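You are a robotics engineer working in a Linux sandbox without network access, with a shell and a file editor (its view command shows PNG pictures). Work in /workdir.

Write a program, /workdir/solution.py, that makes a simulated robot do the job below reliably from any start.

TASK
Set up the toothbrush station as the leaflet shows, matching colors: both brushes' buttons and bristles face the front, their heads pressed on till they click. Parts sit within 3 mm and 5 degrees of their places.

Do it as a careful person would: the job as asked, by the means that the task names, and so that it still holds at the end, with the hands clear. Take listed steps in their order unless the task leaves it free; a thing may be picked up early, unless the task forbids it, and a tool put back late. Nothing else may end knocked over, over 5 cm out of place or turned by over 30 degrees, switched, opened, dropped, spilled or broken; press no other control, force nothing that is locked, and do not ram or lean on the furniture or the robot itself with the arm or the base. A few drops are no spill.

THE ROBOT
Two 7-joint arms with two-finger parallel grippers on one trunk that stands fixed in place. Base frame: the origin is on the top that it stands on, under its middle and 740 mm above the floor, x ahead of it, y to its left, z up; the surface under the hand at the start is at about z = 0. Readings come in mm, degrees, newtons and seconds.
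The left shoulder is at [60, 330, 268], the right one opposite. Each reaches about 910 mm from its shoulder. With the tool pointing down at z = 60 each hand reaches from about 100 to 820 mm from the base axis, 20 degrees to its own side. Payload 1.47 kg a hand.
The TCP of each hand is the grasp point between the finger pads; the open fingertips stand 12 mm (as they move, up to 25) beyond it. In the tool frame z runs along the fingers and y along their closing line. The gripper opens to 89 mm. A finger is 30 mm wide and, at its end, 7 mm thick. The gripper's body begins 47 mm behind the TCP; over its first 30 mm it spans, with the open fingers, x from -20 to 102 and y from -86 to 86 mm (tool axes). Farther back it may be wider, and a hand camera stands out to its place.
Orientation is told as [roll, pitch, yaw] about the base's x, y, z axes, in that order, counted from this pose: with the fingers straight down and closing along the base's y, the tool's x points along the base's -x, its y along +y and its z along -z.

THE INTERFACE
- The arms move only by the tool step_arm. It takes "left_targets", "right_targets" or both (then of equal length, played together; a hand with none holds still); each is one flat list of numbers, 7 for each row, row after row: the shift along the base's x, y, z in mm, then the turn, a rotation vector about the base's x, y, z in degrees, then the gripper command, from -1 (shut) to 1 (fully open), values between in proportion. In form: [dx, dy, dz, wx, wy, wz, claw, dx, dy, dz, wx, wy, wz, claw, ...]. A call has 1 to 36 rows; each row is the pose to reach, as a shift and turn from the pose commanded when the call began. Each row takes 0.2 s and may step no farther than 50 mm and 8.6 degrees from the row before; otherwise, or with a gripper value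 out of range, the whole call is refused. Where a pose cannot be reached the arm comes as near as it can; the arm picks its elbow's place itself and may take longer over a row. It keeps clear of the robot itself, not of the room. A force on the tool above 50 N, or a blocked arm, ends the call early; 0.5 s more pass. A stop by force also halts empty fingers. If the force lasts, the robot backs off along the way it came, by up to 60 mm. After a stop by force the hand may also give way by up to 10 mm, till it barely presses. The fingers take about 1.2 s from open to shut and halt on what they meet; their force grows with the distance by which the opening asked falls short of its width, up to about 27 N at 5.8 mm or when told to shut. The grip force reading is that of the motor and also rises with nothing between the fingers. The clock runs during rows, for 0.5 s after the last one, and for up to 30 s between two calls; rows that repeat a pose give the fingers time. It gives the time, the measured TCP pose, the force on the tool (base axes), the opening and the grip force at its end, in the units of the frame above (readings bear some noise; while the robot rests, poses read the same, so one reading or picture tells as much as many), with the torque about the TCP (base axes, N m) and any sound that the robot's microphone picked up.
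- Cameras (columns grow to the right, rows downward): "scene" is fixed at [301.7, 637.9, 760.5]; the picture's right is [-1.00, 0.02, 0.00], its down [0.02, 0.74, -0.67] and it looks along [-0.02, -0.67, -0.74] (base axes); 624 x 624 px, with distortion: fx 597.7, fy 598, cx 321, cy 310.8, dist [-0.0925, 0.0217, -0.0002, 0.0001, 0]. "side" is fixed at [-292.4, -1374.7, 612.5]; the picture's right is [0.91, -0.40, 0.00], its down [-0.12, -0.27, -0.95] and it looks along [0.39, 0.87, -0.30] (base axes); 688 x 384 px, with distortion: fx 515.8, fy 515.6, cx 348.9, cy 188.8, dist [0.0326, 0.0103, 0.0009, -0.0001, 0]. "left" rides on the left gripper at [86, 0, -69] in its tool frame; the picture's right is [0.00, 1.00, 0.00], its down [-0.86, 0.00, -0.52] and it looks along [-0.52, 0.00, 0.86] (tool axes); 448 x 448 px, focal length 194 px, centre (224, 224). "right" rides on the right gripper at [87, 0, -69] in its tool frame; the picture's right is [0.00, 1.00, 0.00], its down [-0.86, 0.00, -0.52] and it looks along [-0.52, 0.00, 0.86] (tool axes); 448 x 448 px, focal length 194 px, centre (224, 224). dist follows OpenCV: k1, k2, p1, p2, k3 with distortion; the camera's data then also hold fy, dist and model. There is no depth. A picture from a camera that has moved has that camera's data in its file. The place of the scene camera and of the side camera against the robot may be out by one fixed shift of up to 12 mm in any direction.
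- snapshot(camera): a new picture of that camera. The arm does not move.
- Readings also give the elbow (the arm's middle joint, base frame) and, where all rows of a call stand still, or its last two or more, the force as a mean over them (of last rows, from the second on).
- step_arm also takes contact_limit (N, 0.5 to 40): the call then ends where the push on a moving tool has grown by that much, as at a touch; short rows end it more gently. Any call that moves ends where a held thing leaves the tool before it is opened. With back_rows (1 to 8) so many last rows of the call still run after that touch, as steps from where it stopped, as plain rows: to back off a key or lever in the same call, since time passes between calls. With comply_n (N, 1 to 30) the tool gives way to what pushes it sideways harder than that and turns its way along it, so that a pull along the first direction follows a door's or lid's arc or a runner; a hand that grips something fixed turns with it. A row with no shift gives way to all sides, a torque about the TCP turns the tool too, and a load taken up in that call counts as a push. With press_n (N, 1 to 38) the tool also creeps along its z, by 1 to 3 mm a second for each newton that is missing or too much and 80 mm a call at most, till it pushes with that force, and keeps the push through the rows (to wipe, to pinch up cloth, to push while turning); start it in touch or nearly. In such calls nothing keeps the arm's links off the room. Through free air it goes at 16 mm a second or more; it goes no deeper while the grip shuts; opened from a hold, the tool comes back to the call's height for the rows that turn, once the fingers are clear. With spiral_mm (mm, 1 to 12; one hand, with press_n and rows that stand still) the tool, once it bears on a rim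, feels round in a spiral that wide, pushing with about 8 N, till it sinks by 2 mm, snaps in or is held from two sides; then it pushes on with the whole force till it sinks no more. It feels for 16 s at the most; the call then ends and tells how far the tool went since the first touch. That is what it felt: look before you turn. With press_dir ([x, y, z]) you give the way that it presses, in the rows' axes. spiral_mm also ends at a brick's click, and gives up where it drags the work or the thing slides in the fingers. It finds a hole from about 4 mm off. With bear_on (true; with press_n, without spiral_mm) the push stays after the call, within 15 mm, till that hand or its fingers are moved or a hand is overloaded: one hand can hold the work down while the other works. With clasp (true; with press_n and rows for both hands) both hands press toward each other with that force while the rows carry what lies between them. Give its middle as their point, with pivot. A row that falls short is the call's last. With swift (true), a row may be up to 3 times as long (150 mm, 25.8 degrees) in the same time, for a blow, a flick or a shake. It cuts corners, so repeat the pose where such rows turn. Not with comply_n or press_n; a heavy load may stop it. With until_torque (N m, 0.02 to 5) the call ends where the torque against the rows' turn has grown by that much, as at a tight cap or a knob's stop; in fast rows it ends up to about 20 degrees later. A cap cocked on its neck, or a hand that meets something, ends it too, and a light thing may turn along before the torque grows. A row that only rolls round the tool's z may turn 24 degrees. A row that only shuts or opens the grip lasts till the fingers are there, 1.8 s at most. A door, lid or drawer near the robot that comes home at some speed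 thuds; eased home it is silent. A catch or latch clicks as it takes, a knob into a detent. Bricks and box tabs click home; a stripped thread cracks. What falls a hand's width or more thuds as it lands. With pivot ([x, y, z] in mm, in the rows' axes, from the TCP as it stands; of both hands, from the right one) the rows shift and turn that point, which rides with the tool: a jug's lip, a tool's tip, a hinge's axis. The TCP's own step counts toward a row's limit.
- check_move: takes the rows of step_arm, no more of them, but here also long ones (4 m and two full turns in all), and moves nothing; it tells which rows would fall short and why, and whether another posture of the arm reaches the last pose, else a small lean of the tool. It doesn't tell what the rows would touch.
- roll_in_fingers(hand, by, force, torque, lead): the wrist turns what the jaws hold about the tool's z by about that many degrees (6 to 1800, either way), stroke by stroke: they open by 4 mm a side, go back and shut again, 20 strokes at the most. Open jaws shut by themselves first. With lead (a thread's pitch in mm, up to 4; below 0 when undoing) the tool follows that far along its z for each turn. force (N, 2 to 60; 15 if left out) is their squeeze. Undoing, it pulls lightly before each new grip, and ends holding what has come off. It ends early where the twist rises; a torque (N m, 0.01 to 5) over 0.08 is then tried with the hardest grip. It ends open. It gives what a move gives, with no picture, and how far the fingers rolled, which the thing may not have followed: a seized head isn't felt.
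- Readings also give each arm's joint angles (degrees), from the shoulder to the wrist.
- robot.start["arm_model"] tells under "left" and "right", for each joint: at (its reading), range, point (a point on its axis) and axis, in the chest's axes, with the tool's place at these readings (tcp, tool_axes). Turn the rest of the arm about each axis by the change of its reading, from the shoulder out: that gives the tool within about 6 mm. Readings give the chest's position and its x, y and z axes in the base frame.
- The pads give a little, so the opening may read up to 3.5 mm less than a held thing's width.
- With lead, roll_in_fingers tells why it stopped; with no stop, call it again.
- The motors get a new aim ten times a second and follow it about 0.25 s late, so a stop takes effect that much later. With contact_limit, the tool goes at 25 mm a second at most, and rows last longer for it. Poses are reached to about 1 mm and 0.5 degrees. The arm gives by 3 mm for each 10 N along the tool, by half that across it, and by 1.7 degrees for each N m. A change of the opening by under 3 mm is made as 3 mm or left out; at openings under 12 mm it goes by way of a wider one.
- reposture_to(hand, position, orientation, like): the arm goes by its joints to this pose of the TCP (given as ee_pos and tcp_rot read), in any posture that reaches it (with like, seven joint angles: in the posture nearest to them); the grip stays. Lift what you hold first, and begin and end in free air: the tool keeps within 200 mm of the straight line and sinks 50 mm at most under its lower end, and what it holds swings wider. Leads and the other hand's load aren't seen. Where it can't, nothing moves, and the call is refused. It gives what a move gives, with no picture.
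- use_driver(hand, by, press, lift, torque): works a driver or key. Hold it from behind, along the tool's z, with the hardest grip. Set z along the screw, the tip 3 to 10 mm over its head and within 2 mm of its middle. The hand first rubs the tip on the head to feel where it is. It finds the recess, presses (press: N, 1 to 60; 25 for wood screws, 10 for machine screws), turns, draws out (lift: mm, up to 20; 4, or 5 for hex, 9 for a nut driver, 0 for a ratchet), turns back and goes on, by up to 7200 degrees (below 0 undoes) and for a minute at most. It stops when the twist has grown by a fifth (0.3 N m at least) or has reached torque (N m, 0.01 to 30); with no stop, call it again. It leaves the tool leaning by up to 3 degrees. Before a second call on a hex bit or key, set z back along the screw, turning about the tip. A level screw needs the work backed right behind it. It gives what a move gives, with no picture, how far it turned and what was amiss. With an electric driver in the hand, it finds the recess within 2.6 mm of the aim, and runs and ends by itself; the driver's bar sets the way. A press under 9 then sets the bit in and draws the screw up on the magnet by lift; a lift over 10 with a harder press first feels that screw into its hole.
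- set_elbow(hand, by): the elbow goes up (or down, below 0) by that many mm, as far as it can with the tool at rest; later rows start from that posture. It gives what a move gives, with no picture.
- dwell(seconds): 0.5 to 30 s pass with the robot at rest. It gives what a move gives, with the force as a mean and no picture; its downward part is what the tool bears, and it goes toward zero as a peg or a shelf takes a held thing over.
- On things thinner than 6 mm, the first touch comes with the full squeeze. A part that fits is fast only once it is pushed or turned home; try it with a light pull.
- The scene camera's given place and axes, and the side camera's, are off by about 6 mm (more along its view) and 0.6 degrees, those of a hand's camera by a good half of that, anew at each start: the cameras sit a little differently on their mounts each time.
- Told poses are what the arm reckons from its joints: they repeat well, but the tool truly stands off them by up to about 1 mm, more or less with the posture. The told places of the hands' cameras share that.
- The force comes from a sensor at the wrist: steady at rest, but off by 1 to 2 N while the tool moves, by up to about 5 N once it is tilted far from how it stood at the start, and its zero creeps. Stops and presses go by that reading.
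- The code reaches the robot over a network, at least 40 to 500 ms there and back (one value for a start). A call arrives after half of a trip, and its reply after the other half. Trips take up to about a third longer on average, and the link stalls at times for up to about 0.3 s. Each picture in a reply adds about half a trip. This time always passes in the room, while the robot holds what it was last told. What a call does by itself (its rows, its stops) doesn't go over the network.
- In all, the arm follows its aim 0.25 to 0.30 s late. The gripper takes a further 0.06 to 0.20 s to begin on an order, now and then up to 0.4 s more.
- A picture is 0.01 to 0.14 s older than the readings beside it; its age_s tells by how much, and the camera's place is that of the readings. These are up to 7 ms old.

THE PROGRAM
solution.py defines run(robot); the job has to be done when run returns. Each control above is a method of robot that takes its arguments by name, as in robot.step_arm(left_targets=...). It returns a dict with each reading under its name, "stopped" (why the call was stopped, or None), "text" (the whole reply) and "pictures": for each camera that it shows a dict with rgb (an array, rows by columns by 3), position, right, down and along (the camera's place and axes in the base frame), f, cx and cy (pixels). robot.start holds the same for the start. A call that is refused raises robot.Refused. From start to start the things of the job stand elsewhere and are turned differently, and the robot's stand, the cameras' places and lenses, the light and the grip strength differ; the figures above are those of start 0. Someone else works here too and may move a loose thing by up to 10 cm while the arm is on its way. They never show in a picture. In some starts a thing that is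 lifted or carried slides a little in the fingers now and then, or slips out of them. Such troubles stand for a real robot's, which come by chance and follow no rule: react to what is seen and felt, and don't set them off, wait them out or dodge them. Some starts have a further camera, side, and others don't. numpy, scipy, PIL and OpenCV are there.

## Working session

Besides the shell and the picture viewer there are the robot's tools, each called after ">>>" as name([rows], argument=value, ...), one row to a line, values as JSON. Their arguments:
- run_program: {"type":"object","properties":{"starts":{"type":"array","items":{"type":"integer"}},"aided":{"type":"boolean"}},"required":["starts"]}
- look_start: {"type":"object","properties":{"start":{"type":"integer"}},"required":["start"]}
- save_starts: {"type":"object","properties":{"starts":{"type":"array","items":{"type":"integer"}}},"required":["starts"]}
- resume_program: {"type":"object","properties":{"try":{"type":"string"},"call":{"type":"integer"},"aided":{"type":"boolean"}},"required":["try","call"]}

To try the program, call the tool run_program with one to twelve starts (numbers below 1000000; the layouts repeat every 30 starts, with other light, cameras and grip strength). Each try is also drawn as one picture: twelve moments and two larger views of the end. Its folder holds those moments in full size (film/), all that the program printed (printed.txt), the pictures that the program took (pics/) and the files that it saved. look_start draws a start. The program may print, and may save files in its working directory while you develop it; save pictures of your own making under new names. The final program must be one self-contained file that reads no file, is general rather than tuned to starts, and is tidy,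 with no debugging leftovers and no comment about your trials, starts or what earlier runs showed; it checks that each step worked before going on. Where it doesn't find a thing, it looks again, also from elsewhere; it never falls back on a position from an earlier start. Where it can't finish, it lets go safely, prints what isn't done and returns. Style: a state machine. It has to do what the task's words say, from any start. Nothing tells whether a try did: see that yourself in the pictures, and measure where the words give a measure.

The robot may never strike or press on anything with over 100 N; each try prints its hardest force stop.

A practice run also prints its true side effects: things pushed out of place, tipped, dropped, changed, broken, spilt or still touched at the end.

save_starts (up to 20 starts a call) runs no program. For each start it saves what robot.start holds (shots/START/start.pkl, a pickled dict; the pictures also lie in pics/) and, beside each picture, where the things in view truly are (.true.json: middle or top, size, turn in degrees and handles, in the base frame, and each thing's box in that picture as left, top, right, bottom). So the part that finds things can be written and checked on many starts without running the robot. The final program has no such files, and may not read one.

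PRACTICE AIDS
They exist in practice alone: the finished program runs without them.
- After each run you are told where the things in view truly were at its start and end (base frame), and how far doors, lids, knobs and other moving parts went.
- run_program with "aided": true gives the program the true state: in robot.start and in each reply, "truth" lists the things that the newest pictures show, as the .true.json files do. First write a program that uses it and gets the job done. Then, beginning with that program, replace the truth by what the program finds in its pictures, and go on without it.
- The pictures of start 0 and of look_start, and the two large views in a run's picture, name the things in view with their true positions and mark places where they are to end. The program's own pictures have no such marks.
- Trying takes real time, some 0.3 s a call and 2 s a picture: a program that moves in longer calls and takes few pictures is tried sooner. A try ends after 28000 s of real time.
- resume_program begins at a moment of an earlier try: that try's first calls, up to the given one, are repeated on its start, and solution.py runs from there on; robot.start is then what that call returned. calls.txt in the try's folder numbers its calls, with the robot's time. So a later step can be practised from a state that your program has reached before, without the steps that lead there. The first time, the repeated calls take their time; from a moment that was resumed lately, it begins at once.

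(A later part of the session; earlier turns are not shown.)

```bash
cd /workdir; cat src/c_sight.py
```

```text
# ---------------------------------------------------------------------- pictures

# Each material's log brightness, log red/green and log blue/green, counted from the board's.
# The first ten are told apart by their tint; the rest count as white.
COLOURS = {
    "white": (0.1, 0.135, 0.08), "board": (0, 0, 0), "glass": (-0.25, 0.0, 0.06), "lid": (-0.1, 0.05, 0.125),
    "red": (-0.85, 1.05, -0.06), "orange": (-0.5, 0.62, -0.55), "blue": (-0.85, -0.29, 0.6), "pink": (-0.55, 0.69, 0.31),
    "green": (-0.55, -0.36, -0.44), "yellow": (-0.25, 0.28, -0.78),
    "table": (0.25, 0.17, -0.02), "grey": (-0.6, 0.14, 0.14), "black": (-1.8, 0.13, 0.13),
    "steel": (-0.5, 0.15, 0.09), "tube": (-0.2, 0.1, 0.02), "lit": (0.95, 0.135, 0.08), "hidden": (0, 0, 0),
}
SPREADS = (0.05, 0.027, 0.027, 0.03, 0.09, 0.09, 0.1, 0.08, 0.07, 0.08)
MATERIALS = list(COLOURS)
PALETTE = np.array([COLOURS[m] for m in MATERIALS])
TINTS = len(SPREADS)
TINT_OF = np.array([m if m < TINTS else 0 for m in range(len(MATERIALS))])
WHITE, BOARD, GLASS, LID, TABLE, HIDDEN = map(MATERIALS.index, ("white", "board", "glass", "lid", "table", "hidden"))


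def colour_features(rgb):
    log = np.log(np.maximum(rgb, 0) + 10.0)
    return np.stack([log.mean(-1), log[..., 0] - log[..., 1], log[..., 2] - log[..., 1]], -1)


def board_colour(rgb, guess):
    """The tint of the board: the common one nearest to the guess or, with no guess, the greenest common one."""
    features = colour_features(rgb[::3, ::3]).reshape(-1, 3)
    tints = features[(features[:, 0] > 4) & (abs(features[:, 1] - features[:, 2]) < 0.6), 1:]
    tint = guess if guess is not None else np.median(tints[np.argsort(tints.sum(1))[:len(tints) // 8]], 0)
    for _ in range(4):
        near = tints[np.linalg.norm(tints - tint, axis=1) < 0.05]
        if len(near) < 1500:
            break
        tint = near.mean(0)
    return tint


def tint_shares(rgb, balance):
    """For each tint, how likely each pixel shows it. Strong colours may be paler or deeper than listed."""
    from_white = colour_features(rgb)[..., 1:] - (balance + PALETTE[0, 1:]).astype(np.float32)
    red, blue = np.moveaxis(from_white, -1, 0) * np.clip((252 - rgb.min(-1)) / 25, 0, 1)
    likes = []
    for (a, b), spread in zip((PALETTE[:TINTS, 1:] - PALETTE[0, 1:]).tolist(), SPREADS):
        strength = a * a + b * b
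        share = np.clip((red * a + blue * b) / strength, 0.45, 1.4) if strength > 0.1 else 1
        miss = ((red - share * a) ** 2 + (blue - share * b) ** 2) / spread ** 2
        likes.append(np.square(np.square(np.square(1 / (1 + miss / 12)))) * (0.2 if strength > 0.1 else 1))
    shares = np.array(likes) / (sum(likes) + 1e-4)
    shares[[GLASS, LID]] = shares[GLASS] + shares[LID] + 0.35 * shares[WHITE]
    shares[GLASS] += 0.25 * shares[BOARD]
    return shares


class Camera:
    """What is learnt about a hand's camera: how it truly sits on its mount, and its colour cast."""

    def __init__(self):
        self.mount, self.balance = np.zeros(6), None


class View:
    """A picture from a hand's camera, taken with the tool at a known pose."""

    def __init__(self, camera, picture, tool, hands):
        self.camera, self.tool, self.hands = camera, tool, hands
        self.rgb = picture["rgb"].astype(np.float32)
        self.size = np.array(self.rgb.shape[1::-1])
        self.focal, self.centre = float(picture["f"]), np.array([picture["cx"], picture["cy"]]) - 0.5
        self.told = pose(picture["position"])
        self.told[:3, :3] = Rotation.from_matrix(
            np.array([picture["right"], picture["down"], picture["along"]]).T).as_matrix()
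        self.sway = np.zeros(4)
        self.balance = camera.balance = board_colour(self.rgb, camera.balance)

    @property
    def pose(self):
        return self.told @ pose(self.camera.mount[:3] + self.sway[:3], self.camera.mount[3:])

    @cached_property
    def tints(self):
        return tint_shares(cv2.GaussianBlur(self.rgb, (0, 0), 0.7), self.balance)

    def frame_of(self, thing):
        """The frame in which a thing's pose is kept."""
        return self.tool if thing.holder else SAME

    def pixels(self, local):
        return self.centre + self.focal * local[..., :2] / np.maximum(local[..., 2:], 1)

    def colours(self, pixels):
        flat = pixels.reshape(len(pixels), -1, 2).astype(np.float32)
        found = cv2.remap(self.rgb, flat[..., 0], flat[..., 1], cv2.INTER_CUBIC, borderMode=cv2.BORDER_REPLICATE)
        return found.reshape(*pixels.shape[:-1], 3)

    def cast(self, pixels, things):
        """What should show at these pixels: its distance, its material and its solid's id."""
        rays = unit(np.hstack([(pixels - self.centre) / self.focal, np.ones((len(pixels), 1))]))
        depth, material, solid_id = np.full(len(rays), np.inf), np.full(len(rays), TABLE), np.zeros(len(rays), int)
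        eye = self.pose
        for solids, place in self.hands + [(t.solids, self.frame_of(t) @ t.pose) for t in things]:
            local = inverse(place) @ eye
            turned = rays @ local[:3, :3].T
            for solid in solids:
                found = solid.hit(local[:3, 3], turned)
                nearer = found < depth
                depth[nearer], material[nearer], solid_id[nearer] = (
                    found[nearer], MATERIALS.index(solid.material), id(solid))
        return depth, material, solid_id


# ---------------------------------------------------------------------- fitting outlines to edges

# The visible edge samples of a thing in a view: the points, how a shift of each moves it across its edge
# (camera axes), its miss in pixels, its length, its clearness, the step in brightness and the outward side.
Edges = namedtuple("Edges", "points slopes miss length clear step outward")


def expected_edges(view, thing, things):
    """The samples of a thing's outline that should show, with the change of colour across each."""
    place = inverse(view.pose) @ view.frame_of(thing) @ thing.pose
    eye = inverse(place)[:3, 3]
    chosen = [(s, s.outline(eye)) for s in thing.solids]
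    points = apply(place, np.vstack([s.points[shows] for s, shows in chosen]))
    spans = np.vstack([s.spans[shows] for s, shows in chosen]) @ place[:3, :3].T
    owner = np.concatenate([np.full(shows.sum(), id(s)) for s, shows in chosen])
    at, along = view.pixels(points), view.pixels(points + spans / 2) - view.pixels(points - spans / 2)
    keep = (at > 5).all(1) & (at < view.size - 6).all(1) & (points[:, 2] > 20) & (np.hypot(*along.T) > 0.2)
    points, owner, at, along = points[keep], owner[keep], at[keep], along[keep]
    across = unit(along[:, ::-1] * (-1, 1))
    depth, material, solid = (column.reshape(4, -1) for column in view.cast(
        np.vstack([at + across * step for step in (-0.4, 0.4, -1.6, 1.6)]), things))
    own = solid[:2] == owner
    keep = own.any(0) & (own | (depth[:2] > np.linalg.norm(points, axis=1) - 2.5)).all(0)
    keep &= (material[:2] == material[2:]).all(0) & (material != HIDDEN).all(0)
    keep &= (material[0] != material[1]) & (own | (material[:2] != GLASS)).all(0)
    change, outward = PALETTE[material[1]] - PALETTE[material[0]], 1.0 * own[0] - own[1]
    return points[keep], at[keep], along[keep], change[keep], outward[keep]


def find_edges(view, thing, things, reach):
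    """Looks for each expected edge within reach pixels of where it should be."""
    points, at, along, change, outward = expected_edges(view, thing, things)
    if not len(points):
        return None
    length, along = np.minimum(np.hypot(*along.T), 3), unit(along)
    across, rows = along[:, ::-1] * (-1, 1), np.arange(len(at))
    steps = np.arange(-reach - 1, reach + 1.01, 0.25)
    lines = at[:, None] + steps[:, None] * across[:, None]
    profile = np.mean([view.colours(lines + side * along[:, None]) for side in (-0.8, 0, 0.8)], 0)
    features = colour_features(profile)
    rise = features[:, 8:] - features[:, :-8]
    tint = change[:, 1:] / np.maximum(np.linalg.norm(change[:, 1:], axis=1), 0.08)[:, None]
    score = (rise[..., 1:] * tint[:, None]).sum(-1) + np.where(
        abs(change[:, :1]) > 0.65, 0.5 * rise[..., 0] * np.sign(change[:, :1]), 0.2 * abs(rise[..., 0]))
    best = (score * np.exp(-0.5 * (steps[4:-4] / reach) ** 2)).argmax(1)
    level = (profile * unit(profile[rows, best + 8] - profile[rows, best])[:, None]).sum(-1)
    steep, miss = np.maximum(level[:, 4:] - level[:, :-4], 0) ** 2 + 1e-9, steps[4:-4][best]
    for _ in range(4):
        weight = steep * np.exp(-0.5 * (steps[2:-2] - miss[:, None]) ** 2)
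        miss = (weight * steps[2:-2]).sum(1) / weight.sum(1)
    slopes = np.column_stack([across, -(across * points[:, :2]).sum(1) / points[:, 2]]) * view.focal / points[:, 2:]
    clear = np.clip((score[rows, best] - 0.02) / 0.06, 0, 1)
    return Edges(points, slopes, miss, length, clear, np.tanh(2 * rise[rows, best, 0]), outward)


# How far a pose may be off, as shifts along and turns about the axes of the frame that it is kept in.
LEVEL = (10, 10, 0.5, 0.2, 0.2, 20)
ANYHOW = (10, 10, 4, 10, 10, 20)
MOUNT = (4, 4, 6, 0.4, 0.4, 0.4)
# A view may be off by a shift in mm; bright patches and whole things may look larger by some pixels.
SWAY = (0.5, 0.5, 0.5, 0.3)
SWELL = 0.25

Match = namedtuple("Match", "share length")


def edge_rates(view, thing, edges, part, unknowns):
    """How each edge sample moves with the unknowns of a fit."""
    eye = inverse(view.frame_of(thing)) @ view.pose
    slopes, arms = edges.slopes @ eye[:3, :3].T, apply(eye, edges.points) - apply(thing.pose, thing.pivot)
    rates = np.zeros((len(slopes), unknowns))
    rates[:, part[thing]] = np.column_stack([slopes, np.radians(np.cross(arms, slopes)), edges.outward])
    rates[:, part[view]] = np.column_stack([-edges.slopes, edges.step])
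    if view.camera in part:
        rates[:, part[view.camera]] = -np.hstack([edges.slopes, np.radians(np.cross(edges.points, edges.slopes))])
    return rates


def firmness_of(thing, sigmas):
    """How firmly a fit keeps to a pose. A faced thing may spin about its own axis as about the frame's z."""
    axis = np.r_[0, 0, 0, thing.pose[:3, 2], 0]
    firmness = np.linalg.inv(np.diag(np.square(sigmas)) + np.outer(axis, axis) * sigmas[5] ** 2)
    return firmness if thing.faced else firmness + 100 * np.outer(axis, axis)


def fit(doubts, views, things, cameras=(), reaches=(5, 3, 1.5)):
    """Shifts the things in doubts, and the mounts of these cameras, till the outlines lie on the edges.

    Gives for each thing the share of its outline that was found, and that outline's length in pixels.
    """
    before = {thing: thing.pose for thing in doubts}
    sigmas = {thing: (*doubt, SWELL) for thing, doubt in doubts.items()}
    sigmas |= {camera: MOUNT for camera in cameras} | {view: SWAY for view in views}
    ends = np.cumsum([len(sigma) for sigma in sigmas.values()])
    part = {key: slice(end - len(sigma), end) for (key, sigma), end in zip(sigmas.items(), ends)}
    firmness = 1 / np.concatenate(list(sigmas.values())) ** 2
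    for reach in reaches:
        seen = [(view, thing, find_edges(view, thing, things, reach)) for view in views for thing in doubts]
        seen = [(thing, edges, edge_rates(view, thing, edges, part, ends[-1]), edges.miss - view.sway[3] * edges.step)
                for view, thing, edges in seen if edges]
        drift = [np.r_[apply(t.pose, t.pivot) - apply(before[t], t.pivot), turn_between(before[t], t.pose), 0] for t in doubts]
        tether, change = np.diag(firmness), np.zeros(ends[-1])
        for thing in doubts:
            tether[part[thing], part[thing]] = firmness_of(thing, sigmas[thing])
        homeward = -tether @ np.concatenate(drift + [c.mount for c in cameras] + [v.sway for v in views])
        for width in reach * np.array([0.8, 0.5, 0.35, 0.35]):
            stiffness, pull = tether.copy(), homeward.copy()
            for _, edges, rates, miss in seen:
                weight = edges.length * edges.clear / (1 + ((miss - rates @ change) / width) ** 2) ** 2
                stiffness += rates.T @ (rates * weight[:, None])
                pull += rates.T @ (weight * miss)
            change = np.linalg.solve(stiffness, pull)
        for thing in doubts:
            place, step = apply(thing.pose, thing.pivot), change[part[thing]]
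            thing.pose = pose(place + step[:3], step[3:6]) @ pose(-place) @ thing.pose
        for camera in cameras:
            camera.mount = camera.mount + change[part[camera]]
        for view in views:
            view.sway = view.sway + change[part[view]]
    tally = {thing: np.zeros(2) for thing in doubts}
    for thing, edges, rates, miss in seen:
        tally[thing] += (edges.length * edges.clear) @ (abs(miss - rates @ change) < 0.9), edges.length.sum()
    return {thing: Match(found / (length + 10), length) for thing, (found, length) in tally.items()}


# ---------------------------------------------------------------------- searching by colour

class Evidence:
    """Says how well poses of a thing agree with the colours in some views, beside the things known already."""
    STRIDE = 3

    def __init__(self, views, known):
        self.views, self.layers = views, []
        for view in views:
            columns, rows = (np.arange(1, n + 2, self.STRIDE) for n in view.size)
            grid = np.stack(np.meshgrid(columns, rows), -1)
            depth, material, _ = (a.reshape(grid.shape[:2]) for a in view.cast(grid.reshape(-1, 2), known))
            self.layers.append((depth.astype(np.float32), np.where(material == HIDDEN, -1, TINT_OF[material])))

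    def at(self, index, local, tint, cap=0.1):
        """From -1 to 1 for points in a view's camera frame: whether their pixels have this tint.

        It is no more than cap where what lies behind may have that tint too.
        """
        view, (depth, backdrop) = self.views[index], self.layers[index]
        x, y, z = local
        scale = np.float32(view.focal) / np.maximum(z, 1)
        u, v = (x * scale + np.float32(view.centre[0] + 0.5)), (y * scale + np.float32(view.centre[1] + 0.5))
        shows = (z > 20) & (u > 0) & (v > 0) & (u < view.size[0]) & (v < view.size[1])
        u, v = (u * shows).astype(np.int32), (v * shows).astype(np.int32)
        cell = v // self.STRIDE * depth.shape[1] + u // self.STRIDE
        shows &= (depth.take(cell) + 12) ** 2 > x * x + y * y + z * z
        value, behind = 2 * view.tints.take((tint * view.size[1] + v) * view.size[0] + u) - 1, backdrop.take(cell)
        shows &= (behind != GLASS) & (behind != LID) | (tint <= LID)
        return np.where((behind == tint) | (behind < 0), np.minimum(value, cap), value) * shows, shows

    def of_points(self, points, tint):
        return sum(self.at(index, apply(inverse(view.pose), points).T, tint)[0] for index, view in enumerate(self.views))

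    def of_poses(self, thing, poses, of_mark=False):
        """For each pose, the summed evidence of the thing's probes and how many of them show."""
        points, normals, tints = thing.probes(of_mark)
        total = count = 0
        for index, view in enumerate(self.views):
            places = (inverse(view.pose) @ view.frame_of(thing) @ poses).astype(np.float32)
            turns, shifts = places[:, :3, :3], places[:, :3, 3]
            local = (turns.transpose(1, 0, 2).reshape(-1, 3) @ points.T).reshape(3, len(poses), -1) + shifts.T[..., None]
            toward = -np.einsum("nij,ni->nj", turns, shifts) @ normals.T - (points * normals).sum(1)
            facing = np.maximum(toward / np.linalg.norm(local, axis=0) - 0.3, 0) / len(points) if of_mark else toward > 0
            value, shows = self.at(index, local, tints, 1 if of_mark else 0.1)
            total, count = total + (value * facing).sum(1), count + (shows * facing).sum(1)
        return total, count

    def agreement(self, thing):
        total, count = self.of_poses(thing, thing.pose[None])
        return float(total[0] / (count[0] + 15))

    def climb(self, thing, spread, rounds=5):
        """Moves a thing to the best pose nearby; it may shift, and turn about its pivot, by about spread."""
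        random, mean, spread = np.random.default_rng(0), np.zeros(6), np.array(spread, float)
        about = apply(thing.pose, thing.pivot)
        for _ in range(rounds):
            tries = mean + spread * random.standard_normal((240, 6))
            tries[0] = mean
            poses = np.tile(SAME, (len(tries), 1, 1))
            poses[:, :3, :3] = Rotation.from_rotvec(tries[:, 3:], degrees=True).as_matrix()
            poses[:, :3, 3] = tries[:, :3] + about - poses[:, :3, :3] @ about
            best = tries[np.argsort(-self.of_poses(thing, poses @ thing.pose)[0])[:24]]
            mean, spread = best.mean(0), 0.8 * best.std(0) + 0.2 * spread
        thing.pose = pose(mean[:3] + about, mean[3:]) @ pose(-about) @ thing.pose

    def face(self, thing, gain=0):
        """Spins a thing about its own axis to where its mark shows best, if that is better by this gain."""
        poses = thing.pose @ np.array([spin(Z, angle) for angle in range(0, 360, 6)])
        scores = self.of_poses(thing, poses, of_mark=True)[0]
        scores = (2 * scores + np.roll(scores, 1) + np.roll(scores, -1)) / 4
        if scores.max() > scores[0] + gain:
            thing.pose = poses[scores.argmax()]

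    def improved(self, thing, guess):
        """The best pose near a guess."""
        thing.pose, grain = guess, thing.grain
        self.climb(thing, (grain, grain, 0, 0, 0, 8 * thing.faced) if lean(guess) < 1 else (grain, grain, 4, 10, 10, 10))
        if thing.mark:
            self.face(thing)
        return thing.pose

    def line_guesses(self, thing, area, floor, count):
        """The level poses at which a thing's lit faces best match the lines that the views show at their height."""
        points, spans = np.vstack([s.points for s in thing.lit]), np.vstack([s.spans for s in thing.lit])
        axes = [np.arange(low - 50, high + 50, 2.0) for low, high in zip(*area)]
        plane = np.stack(np.meshgrid(*axes, [floor + points[:, 2].mean()]), -1)[:, :, 0]
        lines = 0
        for view in self.views:
            local = apply(inverse(view.pose), plane)
            pixels = view.pixels(local)
            light = colour_features(view.colours(pixels))[..., 0]
            rise = cv2.Sobel(light, -1, 1, 0) + 1j * cv2.Sobel(light, -1, 0, 1)
            shows = (local[..., 2] > 20) & (pixels > 2).all(-1) & (pixels < view.size - 3).all(-1)
            lines = lines - shows * rise ** 2 / (abs(rise) ** 2 + 0.3)
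        lines = [cv2.GaussianBlur(part.astype(np.float32), (0, 0), 1.5) for part in (lines.real, lines.imag)]
        scores = []
        for yaw in range(0, 360, 5):
            cells = np.round(apply(spin(Z, yaw), points - thing.middle)[:, :2] / 2).astype(int) + 40
            stencil = np.zeros((81, 81), np.complex64)
            np.add.at(stencil, tuple(cells.T[::-1]), (apply(spin(Z, yaw), unit(spans)) @ (1, 1j, 0)) ** 2)
            scores.append(cv2.filter2D(lines[0], -1, stencil.real) + cv2.filter2D(lines[1], -1, stencil.imag))
        scores, found = np.array(scores), []
        for _ in range(count):
            turn, row, column = np.unravel_index(scores.argmax(), scores.shape)
            found.append(pose((*plane[row, column, :2], floor), Z * 5 * turn) @ pose(-thing.middle * (1, 1, 0)))
            scores[np.arange(turn - 6, turn + 7) % 72, max(row - 8, 0):row + 9, max(column - 8, 0):column + 9] = -np.inf
        return found

    def colour_guesses(self, thing, area, floor, tilt, count):
        """The likeliest distinct poses of a thing that rests within an area, each with its score."""
        turns = resting_turns(thing, tilt)
        height = floor + np.median(turns[:, 2, :3] @ thing.key.middle + turns[:, 2, 3])
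        grid = np.stack(np.meshgrid(*(np.arange(low, high, thing.grain) for low, high in zip(*area)), [height]), -1)
        likely = self.of_points(grid.reshape(-1, 3), TINT_OF[MATERIALS.index(thing.key.material)])
        likely, blur = likely.reshape(grid.shape[:2]), thing.key.radius / thing.grain / 3
        likely = cv2.GaussianBlur(likely, (0, 0), blur) - 0.7 * cv2.GaussianBlur(likely, (0, 0), 4 * blur)
        peaks = np.flatnonzero(likely == cv2.dilate(likely, np.ones((5, 5))))
        peaks = peaks[np.argsort(-likely.ravel()[peaks])[:10 if len(turns) < 50 else 4]]
        around = np.array([(i, j, 0) for i in (-1, 0, 1) for j in (-1, 0, 1)]) * thing.grain
        places = (grid.reshape(-1, 3)[peaks, None] + around).reshape(-1, 3) * (1, 1, 0) + floor * Z
        poses = np.repeat(turns[None], len(places), 0)
        poses[..., :3, 3] += places[:, None]
        poses = poses.reshape(-1, 4, 4)
        scores, found = self.of_poses(thing, poses)[0], []
        marks = poses[:, :3, :3] @ thing.corners[::len(thing.corners) // 7].T + poses[:, :3, 3:]
        for _ in range(count):
            best = scores.argmax()
            found.append((scores[best], poses[best]))
            scores = np.where(np.linalg.norm(marks - marks[best], axis=1).mean(1) < 4 * thing.grain, -np.inf, scores)
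        return found


def resting_turns(thing, tilt):
    """Ways for a thing to rest on z = 0 at this tilt, with its key solid over the origin."""
    if tilt in (0, 180):
        turns = [spin(Z, yaw) @ spin(Y, tilt) for yaw in range(0, 360, 15 if thing.faced else 360)]
    else:
        turns = [spin(Z, way) @ spin(Y, tilt) @ spin(Z, yaw)
                 for way in range(0, 360, 15) for yaw in range(0, 360, 90 if thing.faced else 360)]
    for turn in turns:
        turn[:3, 3] = *-apply(turn, thing.key.middle)[:2], -apply(turn, thing.corners)[:, 2].min()
    return np.array(turns)
```

```bash
cd /workdir; cat src/d_scene.py src/e_arms.py
```

```text
# ---------------------------------------------------------------------- where things are

# How far a held part may be off in the tool frame: as it was gripped, and after sliding between the pads.
GRIPPED = (1, 0.3, 0.7, 0.7, 2.5, 3)
SLID = (4, 0.3, 6, 0.7, 8, 5)
# How far the base, and a part that stands in its seat, may be from where they were seen last.
STEADY = (0.7, 0.7, 0.4, 0.05, 0.05, 0.2)
SEATED = (2, 2, 0.5, 1, 1, 4)

# How far a part is from its seat: short of it along the way in, beside that way, leaning and spun.
Offset = namedtuple("Offset", "short beside lean spun")


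def square(centre, half):
    return centre[:2] - half, centre[:2] + half


class Scene:
    """The board, the base and the parts, each with its pose once it has been found."""

    def __init__(self):
        self.board, self.base = make_board(), make_base()
        self.parts = make_parts(self.base)
        self.last_seen, self.walls = {}, []

    def known(self, *but):
        return [t for t in (self.board, self.base, *self.parts) if t.pose is not None and t not in but]

    def missing(self):
        """The things to be looked for, the largest first."""
        return sorted((t for t in (self.base, *self.parts) if t.pose is None), key=lambda t: (bool(t.seat), -t.key.radius))

    def floor(self, point):
        """The height of what a thing at this place stands on."""
        if self.base.pose is not None and (abs(apply(inverse(self.base.pose), point)[:2]) < (50, 130)).all():
            return self.base.pose[2, 3] + BASE_TOP
        return BOARD_TOP * (abs(apply(inverse(self.board.pose), point)[:2]) < BOARD_HALF).all()

    def seat_pose(self, part):
        """Where a part belongs, facing the base's front."""
        return pose(apply(part.seat.on.pose, part.seat.at)) @ pose(-self.base.pose[:3, 3]) @ self.base.pose

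    def offset(self, part, place):
        local = inverse(self.seat_pose(part)) @ place
        short = -local[:3, 3] @ part.seat.way
        return Offset(short, np.linalg.norm(local[:3, 3] + short * part.seat.way), lean(local),
                      abs(lean_and_yaw(local)[1]) * part.faced)

    def is_engaged(self, part):
        """Whether a part has begun to enter its seat."""
        if part.seat.on.pose is None or self.base.pose is None:
            return False
        off = self.offset(part, part.pose)
        return -4 < off.short < part.seat.length - 2 and off.beside < 5 and off.lean < 7

    def is_in_place(self, part, slack=0.0):
        if not self.is_engaged(part) or part.clicks and not part.clicked:
            return False
        off = self.offset(part, part.pose)
        return max(abs(off.short), off.beside) < 3 + slack and max(off.lean, off.spun) < 3.5 + slack + 3 * part.clicks

    def forget(self, thing):
        """Drops a thing's pose. Parts that are seated keep theirs, and follow once the base is found again."""
        self.last_seen[thing] = thing.pose
        thing.pose, thing.holder, thing.placed, thing.pivot = None, None, False, thing.middle

    def carry_along(self, before):
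        """Moves the seated parts as the base has moved from this pose."""
        for part in self.parts:
            if part.placed:
                part.pose = self.base.pose @ inverse(before) @ part.pose

    def find_board(self, views):
        self.board.pose, evidence = pose((350, 0, BOARD_TOP)), Evidence(views, [])
        for spread in (90, 40):
            evidence.climb(self.board, (spread, spread, 0, 0, 0, spread / 20), 6)
        if fit({self.board: LEVEL}, views, [self.board], reaches=(12, 8, 5, 3))[self.board].share < 0.15:
            self.board.pose = None

    def calibrate(self, views, things, reaches):
        """Fits the cameras' mounts together with these things."""
        cameras = list({view.camera: None for view in views})
        doubts = {thing: LEVEL if lean(thing.pose) < 1 else ANYHOW for thing in things}
        fit(doubts, views, self.known(), cameras, reaches)
        self.refine(self.board, views, LEVEL, (6, 3))
        self.walls = make_walls(self.board)

    def refine(self, thing, views, doubt, reaches=(5, 3, 1.5)):
        """Fits one thing and says how well it matches, leaving the views as they were."""
        sways = [view.sway for view in views]
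        match = fit({thing: doubt}, views, self.known(), reaches=reaches)[thing]
        for view, sway in zip(views, sways):
            view.sway = sway
        return match

    def settle(self, thing, views, floor):
        """Fits a guess at a thing's pose and gives its match. What nearly stands is taken to stand."""
        if thing is not self.base and (len(views) > 2 or lean(thing.pose) > 1 or thing.lit):
            match = self.refine(thing, views, ANYHOW, (6, 4, 3, 2))
            rise = np.radians(lean(thing.pose)) * np.ptp(thing.corners[:, :2], axis=0).max()
            if rise > 3.5 or abs(thing.pose[2, 3] - floor) > 5:
                return match
            thing.pose = pose((*thing.centre[:2], floor), Z * lean_and_yaw(thing.pose)[1]) @ pose(-thing.middle * (1, 1, 0))
        return self.refine(thing, views, LEVEL, (6, 3, 1.5))

    def guesses(self, thing, evidence, area):
        """Batches of guesses at a thing's pose, each with its floor: standing first, then in every way it can rest."""
        top = BOARD_TOP + BASE_TOP
        rests = [[(STANDING, 0)], [(BOARD_TOP, 90), (BOARD_TOP, 180), (0, 0), (0, 90), (top, 0), (top, 90)]]
        if thing.lit:
            yield [(STANDING, guess) for guess in evidence.line_guesses(thing, area, STANDING, 3)]
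        for ways in rests if thing.seat else rests[:1]:
            found = [(score, floor, guess) for floor, tilt in ways
                     for score, guess in evidence.colour_guesses(thing, area, floor, tilt, 2)]
            if thing.seat and thing.seat.on.pose is not None and self.base.pose is not None:
                seat = self.seat_pose(thing)
                found.append((evidence.of_poses(thing, seat[None])[0][0], seat[2, 3], seat))
            found.sort(key=lambda guess: -guess[0])
            yield [(floor, evidence.improved(thing, guess)) for _, floor, guess in found[:len(ways) // 2 + 2]]

    def locate(self, thing, views, area):
        """Looks for a thing in an area, and says whether it was found."""
        evidence, best, found = Evidence(views, self.known(thing)), 0.75, None
        for batch in self.guesses(thing, evidence, area):
            for floor, thing.pose in batch:
                match = self.settle(thing, views, floor)
                score = match.share + evidence.agreement(thing)
                if match.share > 0.42 and match.length > 40 and score > best:
                    best, found = score, thing.pose
            if best > 0.9:
                break
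        thing.pose = found
        if found is None:
            return False
        if not thing.faced:
            way = np.degrees(np.arctan2(found[1, 2], found[0, 2])) * (lean(found) > 1)
            thing.pose = pose(found[:3, 3]) @ spin(Z, way) @ spin(Y, lean(found))
        if thing.seat:
            thing.placed = self.is_in_place(thing, 1.5)
        elif thing in self.last_seen:
            self.carry_along(self.last_seen[thing])
        return True

    def relocate(self, thing, view):
        """Looks for a thing that has left its place, nearby in the same view."""
        self.forget(thing)
        return self.locate(thing, [view], square(self.last_seen[thing][:3, 3], 140))

    def confirm(self, thing, view, doubt):
        """Measures a thing afresh; False if the view doesn't show it where it is thought to be."""
        before, evidence = thing.pose, Evidence([view], self.known(thing))
        if thing.mark:
            self.refine(thing, [view], doubt, (7, 4))
            evidence.face(thing, 0.06)
        if self.refine(thing, [view], doubt, (7, 4, 2.5, 1.5)).share > 0.4 and evidence.agreement(thing) > -0.25:
            return True
        thing.pose = before
        return False

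    def notice_moves(self, view, *but):
        """Looks anew for each thing that the view shows to have left its place; says whether there was one."""
        evidence, gone = Evidence([view], self.known()), []
        for thing in self.known(self.board, *but):
            total, count = evidence.of_poses(thing, thing.pose[None])
            if not thing.holder and count[0] > 25 and total[0] < -0.6 * count[0]:
                gone.append(thing)
        for thing in gone:
            self.relocate(thing, view)
        return bool(gone)

    def follow_base(self, view):
        """Follows a small shift of the base; False if it has left its place, and is then looked for anew."""
        before = self.base.pose
        match = self.refine(self.base, [view], LEVEL, (6, 3, 1.5))
        shifted = max(distance(before, self.base.pose) / 1.8, angle_between(before, self.base.pose) / 0.8) > 1
        if match.length > 400 and match.share > 0.6 and shifted:
            self.carry_along(before)
            return True
        self.base.pose = before
        if match.length > 150 and match.share < 0.35:
            self.relocate(self.base, view)
            return False
        return True

    def measure_held(self, part, view):
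        """Measures how a part sits in the fingers, against its seat; False if the view doesn't show it there."""
        gripped, evidence = part.pose, Evidence([view], self.known(part))
        best, start, doubt = 0, gripped, None
        for spread, handicap in ((None, 0), ((4, 0, 6, 0, 6, 5), 0.1), ((10, 0, 14, 0, 30, 10), 0.2)):
            part.pose = gripped
            if spread:
                evidence.climb(part, spread, 6)
            match = self.refine(part, [view], SLID if spread else GRIPPED, (4, 2.5, 1.5))
            score = match.share + 0.5 * evidence.agreement(part) - handicap
            if match.share > 0.35 and score > best:
                best, start, doubt = (score, part.pose, SLID) if spread else (score, gripped, GRIPPED)
        part.pose = start
        if doubt:
            self.fit_against_seat(part, doubt, view)
        return bool(doubt)

    def fit_against_seat(self, part, doubt, view):
        """Fits a held part and its seat together. The base keeps its pose: what it seems to be off is the hand's."""
        before = self.base.pose
        fit({part: doubt, part.seat.on: SEATED, self.base: STEADY}, [view], self.known(), reaches=(4, 2.5, 1.5))
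        back, self.base.pose = before @ inverse(self.base.pose), before
        part.pose = inverse(view.tool) @ back @ view.tool @ part.pose
        if part.clicks:
            part.seat.on.pose = back @ part.seat.on.pose


# ---------------------------------------------------------------------- the arms

WIDE_OPEN = 88.8
ROWS_A_CALL = 36


class Halted(Exception):
    """A move through free air ended before its goal."""


def rows_through(start, path, stride):
    """Poses along a path, no farther apart than one row may go."""
    rows = []
    for goal in path:
        count = int(np.ceil(max(distance(start, goal) / stride, angle_between(start, goal) / 8, 1)))
        rows += [blend(start, goal, (i + 1) / count) for i in range(count)]
        start = goal
    return rows


class Arm:
    """One arm with its gripper and camera. It keeps track of the pose that is commanded: its aim."""

    def __init__(self, robot, readings, name, side):
        self.robot, self.readings, self.name, self.side = robot, readings, name, side
        self.shoulder = np.add(readings["chest position"], readings["arm_model"][name]["point"][1])
        self.camera = Camera()
        self.aim, self.opening = self.tool, self.gap

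    @property
    def tool(self):
        roll, pitch, yaw = self.readings[self.name + "_tcp_rot"]
        return tool_pose(self.readings[self.name + "_ee_pos"], yaw, pitch, roll)

    @property
    def gap(self):
        return self.readings[self.name + "_finger_gap"]

    def posture(self, tool):
        """For a tool pose: its tip, its yaw without wrapping, how far the wrist is wound, and the arm's stretch."""
        tip, yaw = lean_and_yaw(tool @ DOWN)
        to_wrist = apply(tool, (0, 0, -246.8)) - self.shoulder
        bearing = np.degrees(np.arctan2(to_wrist[1], to_wrist[0]))
        winding = nearest_turn(self.side * (yaw - bearing), 165)
        across = to_wrist - tool[:3, 2] * (to_wrist @ tool[:3, 2])
        return tip, bearing + self.side * winding, winding, np.linalg.norm(to_wrist - 76 * unit(across))

    def strain(self, tool):
        """How hard a tool pose is for this arm; inf if it is out of reach."""
        tip, _, winding, stretch = self.posture(tool)
        if not 145 < stretch < 635:
            return np.inf
        return (np.linalg.norm(tip) / 8 + max(0, 12 - winding, winding - 320) / 3
                + max(0, 200 - stretch, stretch - 480) / 15)

    def sweep(self, start, goal, stride, present=False):
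        """Poses from start to goal, with the wrist turning the way that its range allows."""
        (tip0, yaw0, winding, _), (tip1, yaw1, _, _) = self.posture(start), self.posture(goal)
        if present:
            wound = self.readings[self.name + "_joint angles"][6] + 180
            yaw0 += self.side * (nearest_turn(winding, wound) - winding)
        count = int(max(distance(start, goal) / stride, np.linalg.norm([*tip1 - tip0, yaw1 - yaw0]) / 7.5)) + 1
        return [pose(start[:3, 3] * (1 - s) + goal[:3, 3] * s, tip0 * (1 - s) + tip1 * s)
                @ spin(Z, yaw0 * (1 - s) + yaw1 * s) @ DOWN for s in np.linspace(0, 1, count + 1)]

    def targets(self, rows):
        claw = float(np.clip(2 * self.opening / WIDE_OPEN - 1, -1, 1))
        flat = [float(v) for row in rows for v in (*(row - self.aim)[:3, 3], *turn_between(self.aim, row), claw)]
        return {self.name + "_targets": flat}

    def reachable(self, rows):
        """How many of these poses, one after the other, the robot expects to reach."""
        try:
            short = re.search(r"fall short\D*(\d+)", self.robot.check_move(**self.targets(rows))["text"])
        except self.robot.Refused:
            return len(rows) - 1
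        return int(short[1]) - 1 if short else len(rows)

    def play(self, rows, **options):
        reply = self.robot.step_arm(**self.targets(rows), **options)
        self.readings.update(reply)
        self.aim = rows[-1]
        return reply

    def move(self, path, stride=45):
        """Goes along a path through free air."""
        rows = rows_through(self.aim, path + path[-1:], stride)
        while rows:
            count = next((i for i, row in enumerate(rows) if i == ROWS_A_CALL or angle_between(self.aim, row) > 165), None)
            stopped = self.play(rows[:count])["stopped"]
            rows = rows[count:] if count else []
            if stopped or distance(self.aim, self.tool) > 5 or angle_between(self.aim, self.tool) > 4:
                self.aim = self.tool
                raise Halted
        self.aim = blend(self.aim, self.tool, np.clip(distance(self.aim, self.tool) / 2, 0.3, 1))

    def push(self, path, limit):
        """Feels its way along a short path till the push has grown by limit newtons, and gives the reply."""
        start, goal = [self.aim, *path][-2:]
        way = (goal - start)[:3, 3]
        reply = self.play(rows_through(self.aim, path, max(4, np.linalg.norm(way) / 24))[:ROWS_A_CALL], contact_limit=limit)
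        if reply["stopped"]:
            on_the_way = blend(start, goal, (self.tool - start)[:3, 3] @ way / max(way @ way, 1e-6))
            self.aim = on_the_way if distance(on_the_way, self.tool) < 3 else self.tool
        elif distance(self.aim, self.tool) > 3 + 0.3 * limit:
            self.aim = self.tool
        return reply

    def set_opening(self, opening):
        self.opening = opening
        self.play([self.aim])

    def lift_elbow(self):
        height = self.readings[self.name + "_elbow"][2]
        if height < 380:
            try:
                self.readings.update(self.robot.set_elbow(hand=self.name, by=480 - height))
            except self.robot.Refused:
                pass
```

```bash
cd /workdir; cat src/f_plan.py
```

```text
# ---------------------------------------------------------------------- planning

PITCHES = (0, *(sign * pitch for pitch in (10, 20, 30, 45, 60, 75, 90, 105, 120, 135) for sign in (1, -1)))
STEEPEST = 62
AMPLE = 25.0
CRUISE = 225

# Where a part is to go: its pose there, the way in and the distances of a Seat, and a cost.
Goal = namedtuple("Goal", "pose way length hover cost")


class Plan(namedtuple("Plan", "arm part hold grip opening goal spin release short")):
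    """How an arm takes a part and brings it to a goal.

    The grip is the tool's pose in the part's frame. The fingers are at opening before and at release after.
    A round part may be given a spin on the way, and a part may be let go short of its goal.
    """

    @property
    def end(self):
        return self.goal.pose @ spin(Z, self.spin) @ self.grip


class Shape:
    """What moves with a tool: the gripper at some opening and, as a box, a part that it holds."""

    def __init__(self, opening, part=None, held=None, hand=True):
        solids = list(gripper(round(opening))) if hand else []
        if part:
            solids.append(block(*zip(part.low, part.high), "hidden", place=held, step=50))
        self.normals, self.offsets = np.vstack([s.normals for s in solids]), np.concatenate([s.offsets for s in solids])
        self.starts = np.cumsum([0] + [len(s.offsets) for s in solids[:-1]])
        self.points = np.vstack([points for s in solids for points in (s.corners, s.points)])
        self.low, self.high = self.points.min(0) - AMPLE, self.points.max(0) + AMPLE

    def clearance(self, tools, cloud, walls=(), enough=0.0):
        """The least gap, over these tool poses, to a cloud of points and to walls. It gives up below enough."""
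        least = AMPLE
        for tool in tools:
            local = apply(inverse(tool), cloud)
            local = local[((local > self.low) & (local < self.high)).all(1)]
            if len(local):
                least = min(least, np.maximum.reduceat(local @ self.normals.T - self.offsets, self.starts, 1).min())
            points = apply(tool, self.points)
            least = min([least] + [wall.room(points).min() for wall in walls])
            if least < enough:
                break
        return least


bare_hand = lru_cache(None)(Shape)


@lru_cache(None)
def grips(part):
    """Each way to hold a part: the hold, the tool's pose in the part's frame and a cost."""
    return [(hold, pose(hold.at) @ spin(Z, yaw) @ spin(Y, pitch) @ DOWN @ pose(Z * (hold.depth - tip_reach(hold.width))),
             hold.cost + abs(nearest_turn(2 * yaw)) / 40 * part.faced + abs(pitch) / (8 if pitch > 0 else 12))
            for hold in part.holds for yaw in hold.yaws or range(0, 360, 15) for pitch in PITCHES]


def backed(tool, by):
    return tool @ pose(-Z * by)


def raised(tool, by):
    return pose(Z * by) @ tool


def bite(part, grip, opening):
    """How far the fingertips go past the part's nearest point."""
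    return tip_reach(opening) - apply(inverse(grip), part.corners)[:, 2].min()


def look_distance(part, grip, opening):
    """From how far back the hand looks at a part before it takes it."""
    return max(75, bite(part, grip, opening) + 45)


def fingerprint(tool):
    return tuple(np.round(tool[:3] * (8, 8, 8, 0.2) + 0.01).flat)


def crowding(clearance):
    return max(0, 9 - clearance)


class Planner:
    """Chooses grips and paths that keep clear of all that is known."""

    def __init__(self, scene, arms, make_way):
        self.scene, self.arms, self.make_way = scene, arms, make_way
        self.failures, self.out_of_reach = Counter(), set()

    def cloud(self, things):
        return np.vstack([np.zeros((0, 3))] + [apply(t.pose, t.cloud()) for t in things
                                               if t is not self.scene.board and not t.holder])

    @cached_property
    def posts(self):
        """The arms' own feet and the mast between them."""
        posts = [lathe([(0, 72), (330, 72)], "hidden", pose(arm.shoulder * (1, 1, 0)), 12) for arm in self.arms]
        return posts + [block((-60, 100), (-45, 45), (0, 130), "hidden", step=500)]

    def shape(self, arm):
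        held = next((part for part in self.scene.parts if part.holder is arm), None)
        return Shape(max(arm.gap, arm.opening), held, held and held.pose)

    def clear_above(self, arm, tool):
        """The lowest pose from this one up that the arm reaches and that is well clear of all, or None."""
        shape, cloud = self.shape(arm), self.cloud(self.scene.known())
        higher = (raised(tool, by) for by in range(0, 200, 20))
        return next((t for t in higher if arm.strain(t) < 20 and shape.clearance([t], cloud, self.scene.walls) > 22), None)

    def route(self, arm, goal, lowest, stride):
        """A path from where the arm is: up, across at the lowest height that is clear, and down to the goal."""
        shape = self.shape(arm)
        cloud, sweep, best = self.cloud(self.scene.known()), arm.sweep(arm.aim, goal, stride, present=True), None
        for height in np.arange(max(lowest, min(arm.aim[2, 3], goal[2, 3])), 460, 15):
            path = [raised(tool, max(0, height - tool[2, 3])) for tool in sweep]
            clearance = shape.clearance(path, cloud, self.scene.walls, best[0] if best else 0)
            if best is None or clearance > best[0]:
                best = clearance if np.isfinite([arm.strain(tool) for tool in path]).all() else min(clearance, 5), path
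            if best[0] > 20:
                break
        path = best[1] if best else sweep
        return [path[0], *path, path[-1], goal]

    def seat_goals(self, part):
        seat = part.seat
        way = self.scene.base.pose[:3, :3] @ seat.way
        return [Goal(raised(self.scene.seat_pose(part), seat.lift), way, seat.length, seat.hover, 0)]

    def free_goals(self, part, near, turn=SAME):
        """Free places on the board to set a part down, turned like this, the nearest first."""
        grid = np.array([(x, y, 0) for x in range(-120, 121, 20) for y in range(-340, 341, 20)])
        spots = apply(self.scene.board.pose, grid)
        lane = apply(self.scene.base.pose, [(x, y, 0) for x in (-90, -130) for y in (-50, 0, 50)])
        taken = np.vstack([self.cloud(self.scene.known(part))[::5], lane])[:, :2]
        room = np.linalg.norm(spots[:, None, :2] - taken, axis=2).min(1) - np.ptp(apply(turn, part.corners)[:, :2], axis=0).max() / 2
        costs = np.where(room > 25, np.maximum(0, 70 - room) / 3 + np.linalg.norm(spots - near, axis=1) / 40, np.inf)
        rest = pose((*-apply(turn, part.middle)[:2], 0.5 - apply(turn, part.corners)[:, 2].min())) @ turn
        goals = []
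        while len(goals) < 4 and np.isfinite(costs).any():
            best = costs.argmin()
            goals.append(Goal(pose(spots[best]) @ rest, -Z, 0, 25, costs[best]))
            costs[np.linalg.norm(spots - spots[best], axis=1) < 70] = np.inf
        return goals

    def takings(self, part):
        """Each way for an arm to come at a part as it rests, with a cost."""
        floor = self.scene.floor(part.centre)
        for hold, grip, cost in grips(part):
            tool = part.pose @ grip
            if tool[2, 2] > -np.cos(np.radians(STEEPEST)) or abs(tool[2, 1]) > 0.3:
                continue
            tips = [(x, y * (hold.width / 2 + 14), tip_reach(hold.width)) for x in (-15, 15) for y in (-1, 1)]
            lowest, height = apply(tool, tips)[:, 2].min(), apply(part.pose, hold.at)[2]
            if lowest < floor + 2.5:
                tool, lowest = raised(tool, floor + 2.5 - lowest), floor + 2.5
            lever = abs(hold.at[2] - part.middle[2]) * np.sin(np.radians(lean(part.pose)))
            if lowest < height - 2:
                for arm in self.arms:
                    total = cost + 0.3 * lever + 30 * abs(tool[2, 1]) + self.failures[part, arm, hold]
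                    total += arm.strain(tool) + max(0, -arm.side * tool[1, 3]) / 40
                    yield total, Plan(arm, part, hold, inverse(part.pose) @ tool, *[None] * 5)

    def openings(self, plan, cloud):
        """The taking with the opening that keeps best clear of all else, if one does."""
        tool, options = plan.part.pose @ plan.grip, []
        for margin, cost in ((16, 0), (9, 3)):
            opening = min(plan.hold.width + margin, WIDE_OPEN)
            way = [backed(tool, by) for by in np.arange(0, look_distance(plan.part, plan.grip, opening), 12)]
            clearance = bare_hand(round(opening)).clearance(way, cloud, enough=2.5)
            if clearance >= 2.5 and self.fits(plan, opening, way):
                options.append((cost + crowding(clearance), plan._replace(opening=opening)))
        lift = [raised(tool, by) for by in range(0, 200, 20)]
        if options and bare_hand(round(plan.hold.width)).clearance(lift, cloud, enough=2) >= 2:
            yield min(options, key=lambda option: option[0])

    def fits(self, plan, opening, way):
        """Whether the open hand passes the part itself, the walls and the robot's own feet."""
        own = apply(plan.part.pose, plan.part.cloud())
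        return bare_hand(round(opening)).clearance(way[:1], own, self.scene.walls + self.posts, 1) >= 1

    def bringings(self, plan, goals):
        """The plan with each goal and each spin that the part may have there, with a cost."""
        part, arm = plan.part, plan.arm
        start = arm.posture(arm.aim if part.holder else part.pose @ plan.grip)[1]
        for goal in goals:
            spins = range(0, 360, 15 if goal.length else 30) if not (part.faced and goal.length) else [0]
            for angle in spins:
                tool = goal.pose @ spin(Z, angle) @ plan.grip
                if tool[2, 2] < -np.cos(np.radians(STEEPEST)):
                    yaw = arm.posture(tool)[1]
                    facing = abs(nearest_turn(angle if part.faced else yaw)) / 45
                    yield goal.cost + arm.strain(tool) + abs(yaw - start) / 60 + facing, plan._replace(goal=goal, spin=angle)

    def releases(self, plan, cloud):
        """The plan with the way of letting go that keeps best clear of all else, if one does."""
        goal, width, walls = plan.goal, plan.hold.width, self.scene.walls
        drops = goal.way[2] < -0.9 and not plan.part.clicks
        for margin, short, cost in ((14, 0, 0), (8, 0, 1), (4.5, 0, 3), (4.5, 4, 4), (4.5, 8.5, 5)):
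            if short and not (drops and short < goal.length - 6):
                return
            tool = pose(-goal.way * short) @ plan.end
            way_in = [pose(-goal.way * out) @ tool for out in np.arange(0, goal.hover + 20, 15)]
            way_out = [backed(tool, by) for by in range(0, 80, 15)]
            clearance = bare_hand(round(width + margin)).clearance(way_out, cloud, walls, 1.5)
            if clearance >= 1.5 and bare_hand(round(width)).clearance(way_in, cloud, walls, 1.5) >= 1.5:
                yield cost + crowding(clearance) / 2, plan._replace(release=min(width + margin, WIDE_OPEN), short=short)
                return

    def is_in_reach(self, plan):
        """Asks the robot whether the arm can follow a plan, and remembers the end of it that can't be reached."""
        arm, part, end = plan.arm, plan.part, plan.end
        start = arm.aim if part.holder else part.pose @ plan.grip
        keys = [(arm, fingerprint(tool)) for tool in (start, end)]
        if self.out_of_reach.intersection(keys):
            return False
        self.make_way(arm)
        hover, fetch = pose(-plan.goal.way * plan.goal.hover) @ end, []
        if not part.holder:
            look = backed(start, look_distance(part, plan.grip, plan.opening))
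            above = raised(look, max(0, CRUISE - look[2, 3]))
            fetch = arm.sweep(arm.aim, above, 50, present=True)[5::5] + [above, look, start, raised(start, 100)]
        rows = fetch + arm.sweep(raised(start, 100), raised(hover, 50), 50, bool(part.holder))[5::5] + [hover, end]
        reached = arm.reachable(rows)
        if reached < len(rows):
            self.out_of_reach.add(keys[reached >= len(fetch)])
        return reached == len(rows)

    def plan(self, part, goals, limit, held=None):
        """The best plan that costs no more than limit, or None. With held, that plan's grip is kept."""
        cloud, order, released = self.cloud(self.scene.known(part)), itertools.count(), {}
        queue = [(cost, next(order), 0, plan) for cost, plan in self.takings(part)] if not held else [(0, -1, 1, held)]
        heapq.heapify(queue)
        self.out_of_reach.clear()
        while queue and queue[0][0] <= limit and len(self.out_of_reach) < 60:
            cost, _, stage, plan = heapq.heappop(queue)
            if stage == 0:
                onward = self.openings(plan, cloud)
            elif stage == 1:
                onward = self.bringings(plan, goals)
            elif stage == 2:
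                key = fingerprint(plan.end), plan.hold
                if key not in released:
                    released[key] = [(more, done.release, done.short) for more, done in self.releases(plan, cloud)]
                onward = [(more, plan._replace(release=release, short=short)) for more, release, short in released[key]]
            elif self.is_in_reach(plan):
                return plan
            else:
                onward = []
            for more, further in onward:
                heapq.heappush(queue, (cost + more, next(order), stage + 1, further))
        return None

    def in_the_way(self, part):
        """The loose parts that stand near a part or near its way into the seat, the nearest first."""
        seat, box = part.seat, Shape(0, part, SAME, hand=False)
        way_in = [self.scene.seat_pose(part) @ pose(-seat.way * out) for out in np.arange(0, seat.hover + 20, 15)]
        gaps = {}
        for other in self.scene.known(part, self.scene.board, self.scene.base):
            if not other.placed:
                cloud = self.cloud([other])
                gaps[other] = (box.clearance(way_in, cloud) - AMPLE * 0.6,
                               min(np.linalg.norm(cloud - at, axis=1).min() for at in (part.centre, way_in[0][:3, 3])))
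        return ([other for other, (gap, _) in gaps.items() if gap < 0],
                sorted((other for other, (_, gap) in gaps.items() if gap < 90), key=lambda other: gaps[other][1]))

    def next_step(self, part):
        """A plan that seats a part or, failing that, one that makes it easier: it or a neighbour is set elsewhere."""
        blocking, near = self.in_the_way(part)
        def aside(thing, turn=SAME):
            return thing, self.free_goals(thing, thing.centre, turn), 90
        def options():
            yield from map(aside, blocking)
            yield part, self.seat_goals(part), 30
            if lean(part.pose) > 20:
                yield aside(part)
            yield from map(aside, near)
            yield part, self.seat_goals(part), 90
            yield aside(part, SAME if lean(part.pose) < 120 else spin(Y, 90))
        return next(filter(None, (self.plan(*option) for option in options())), None)
```

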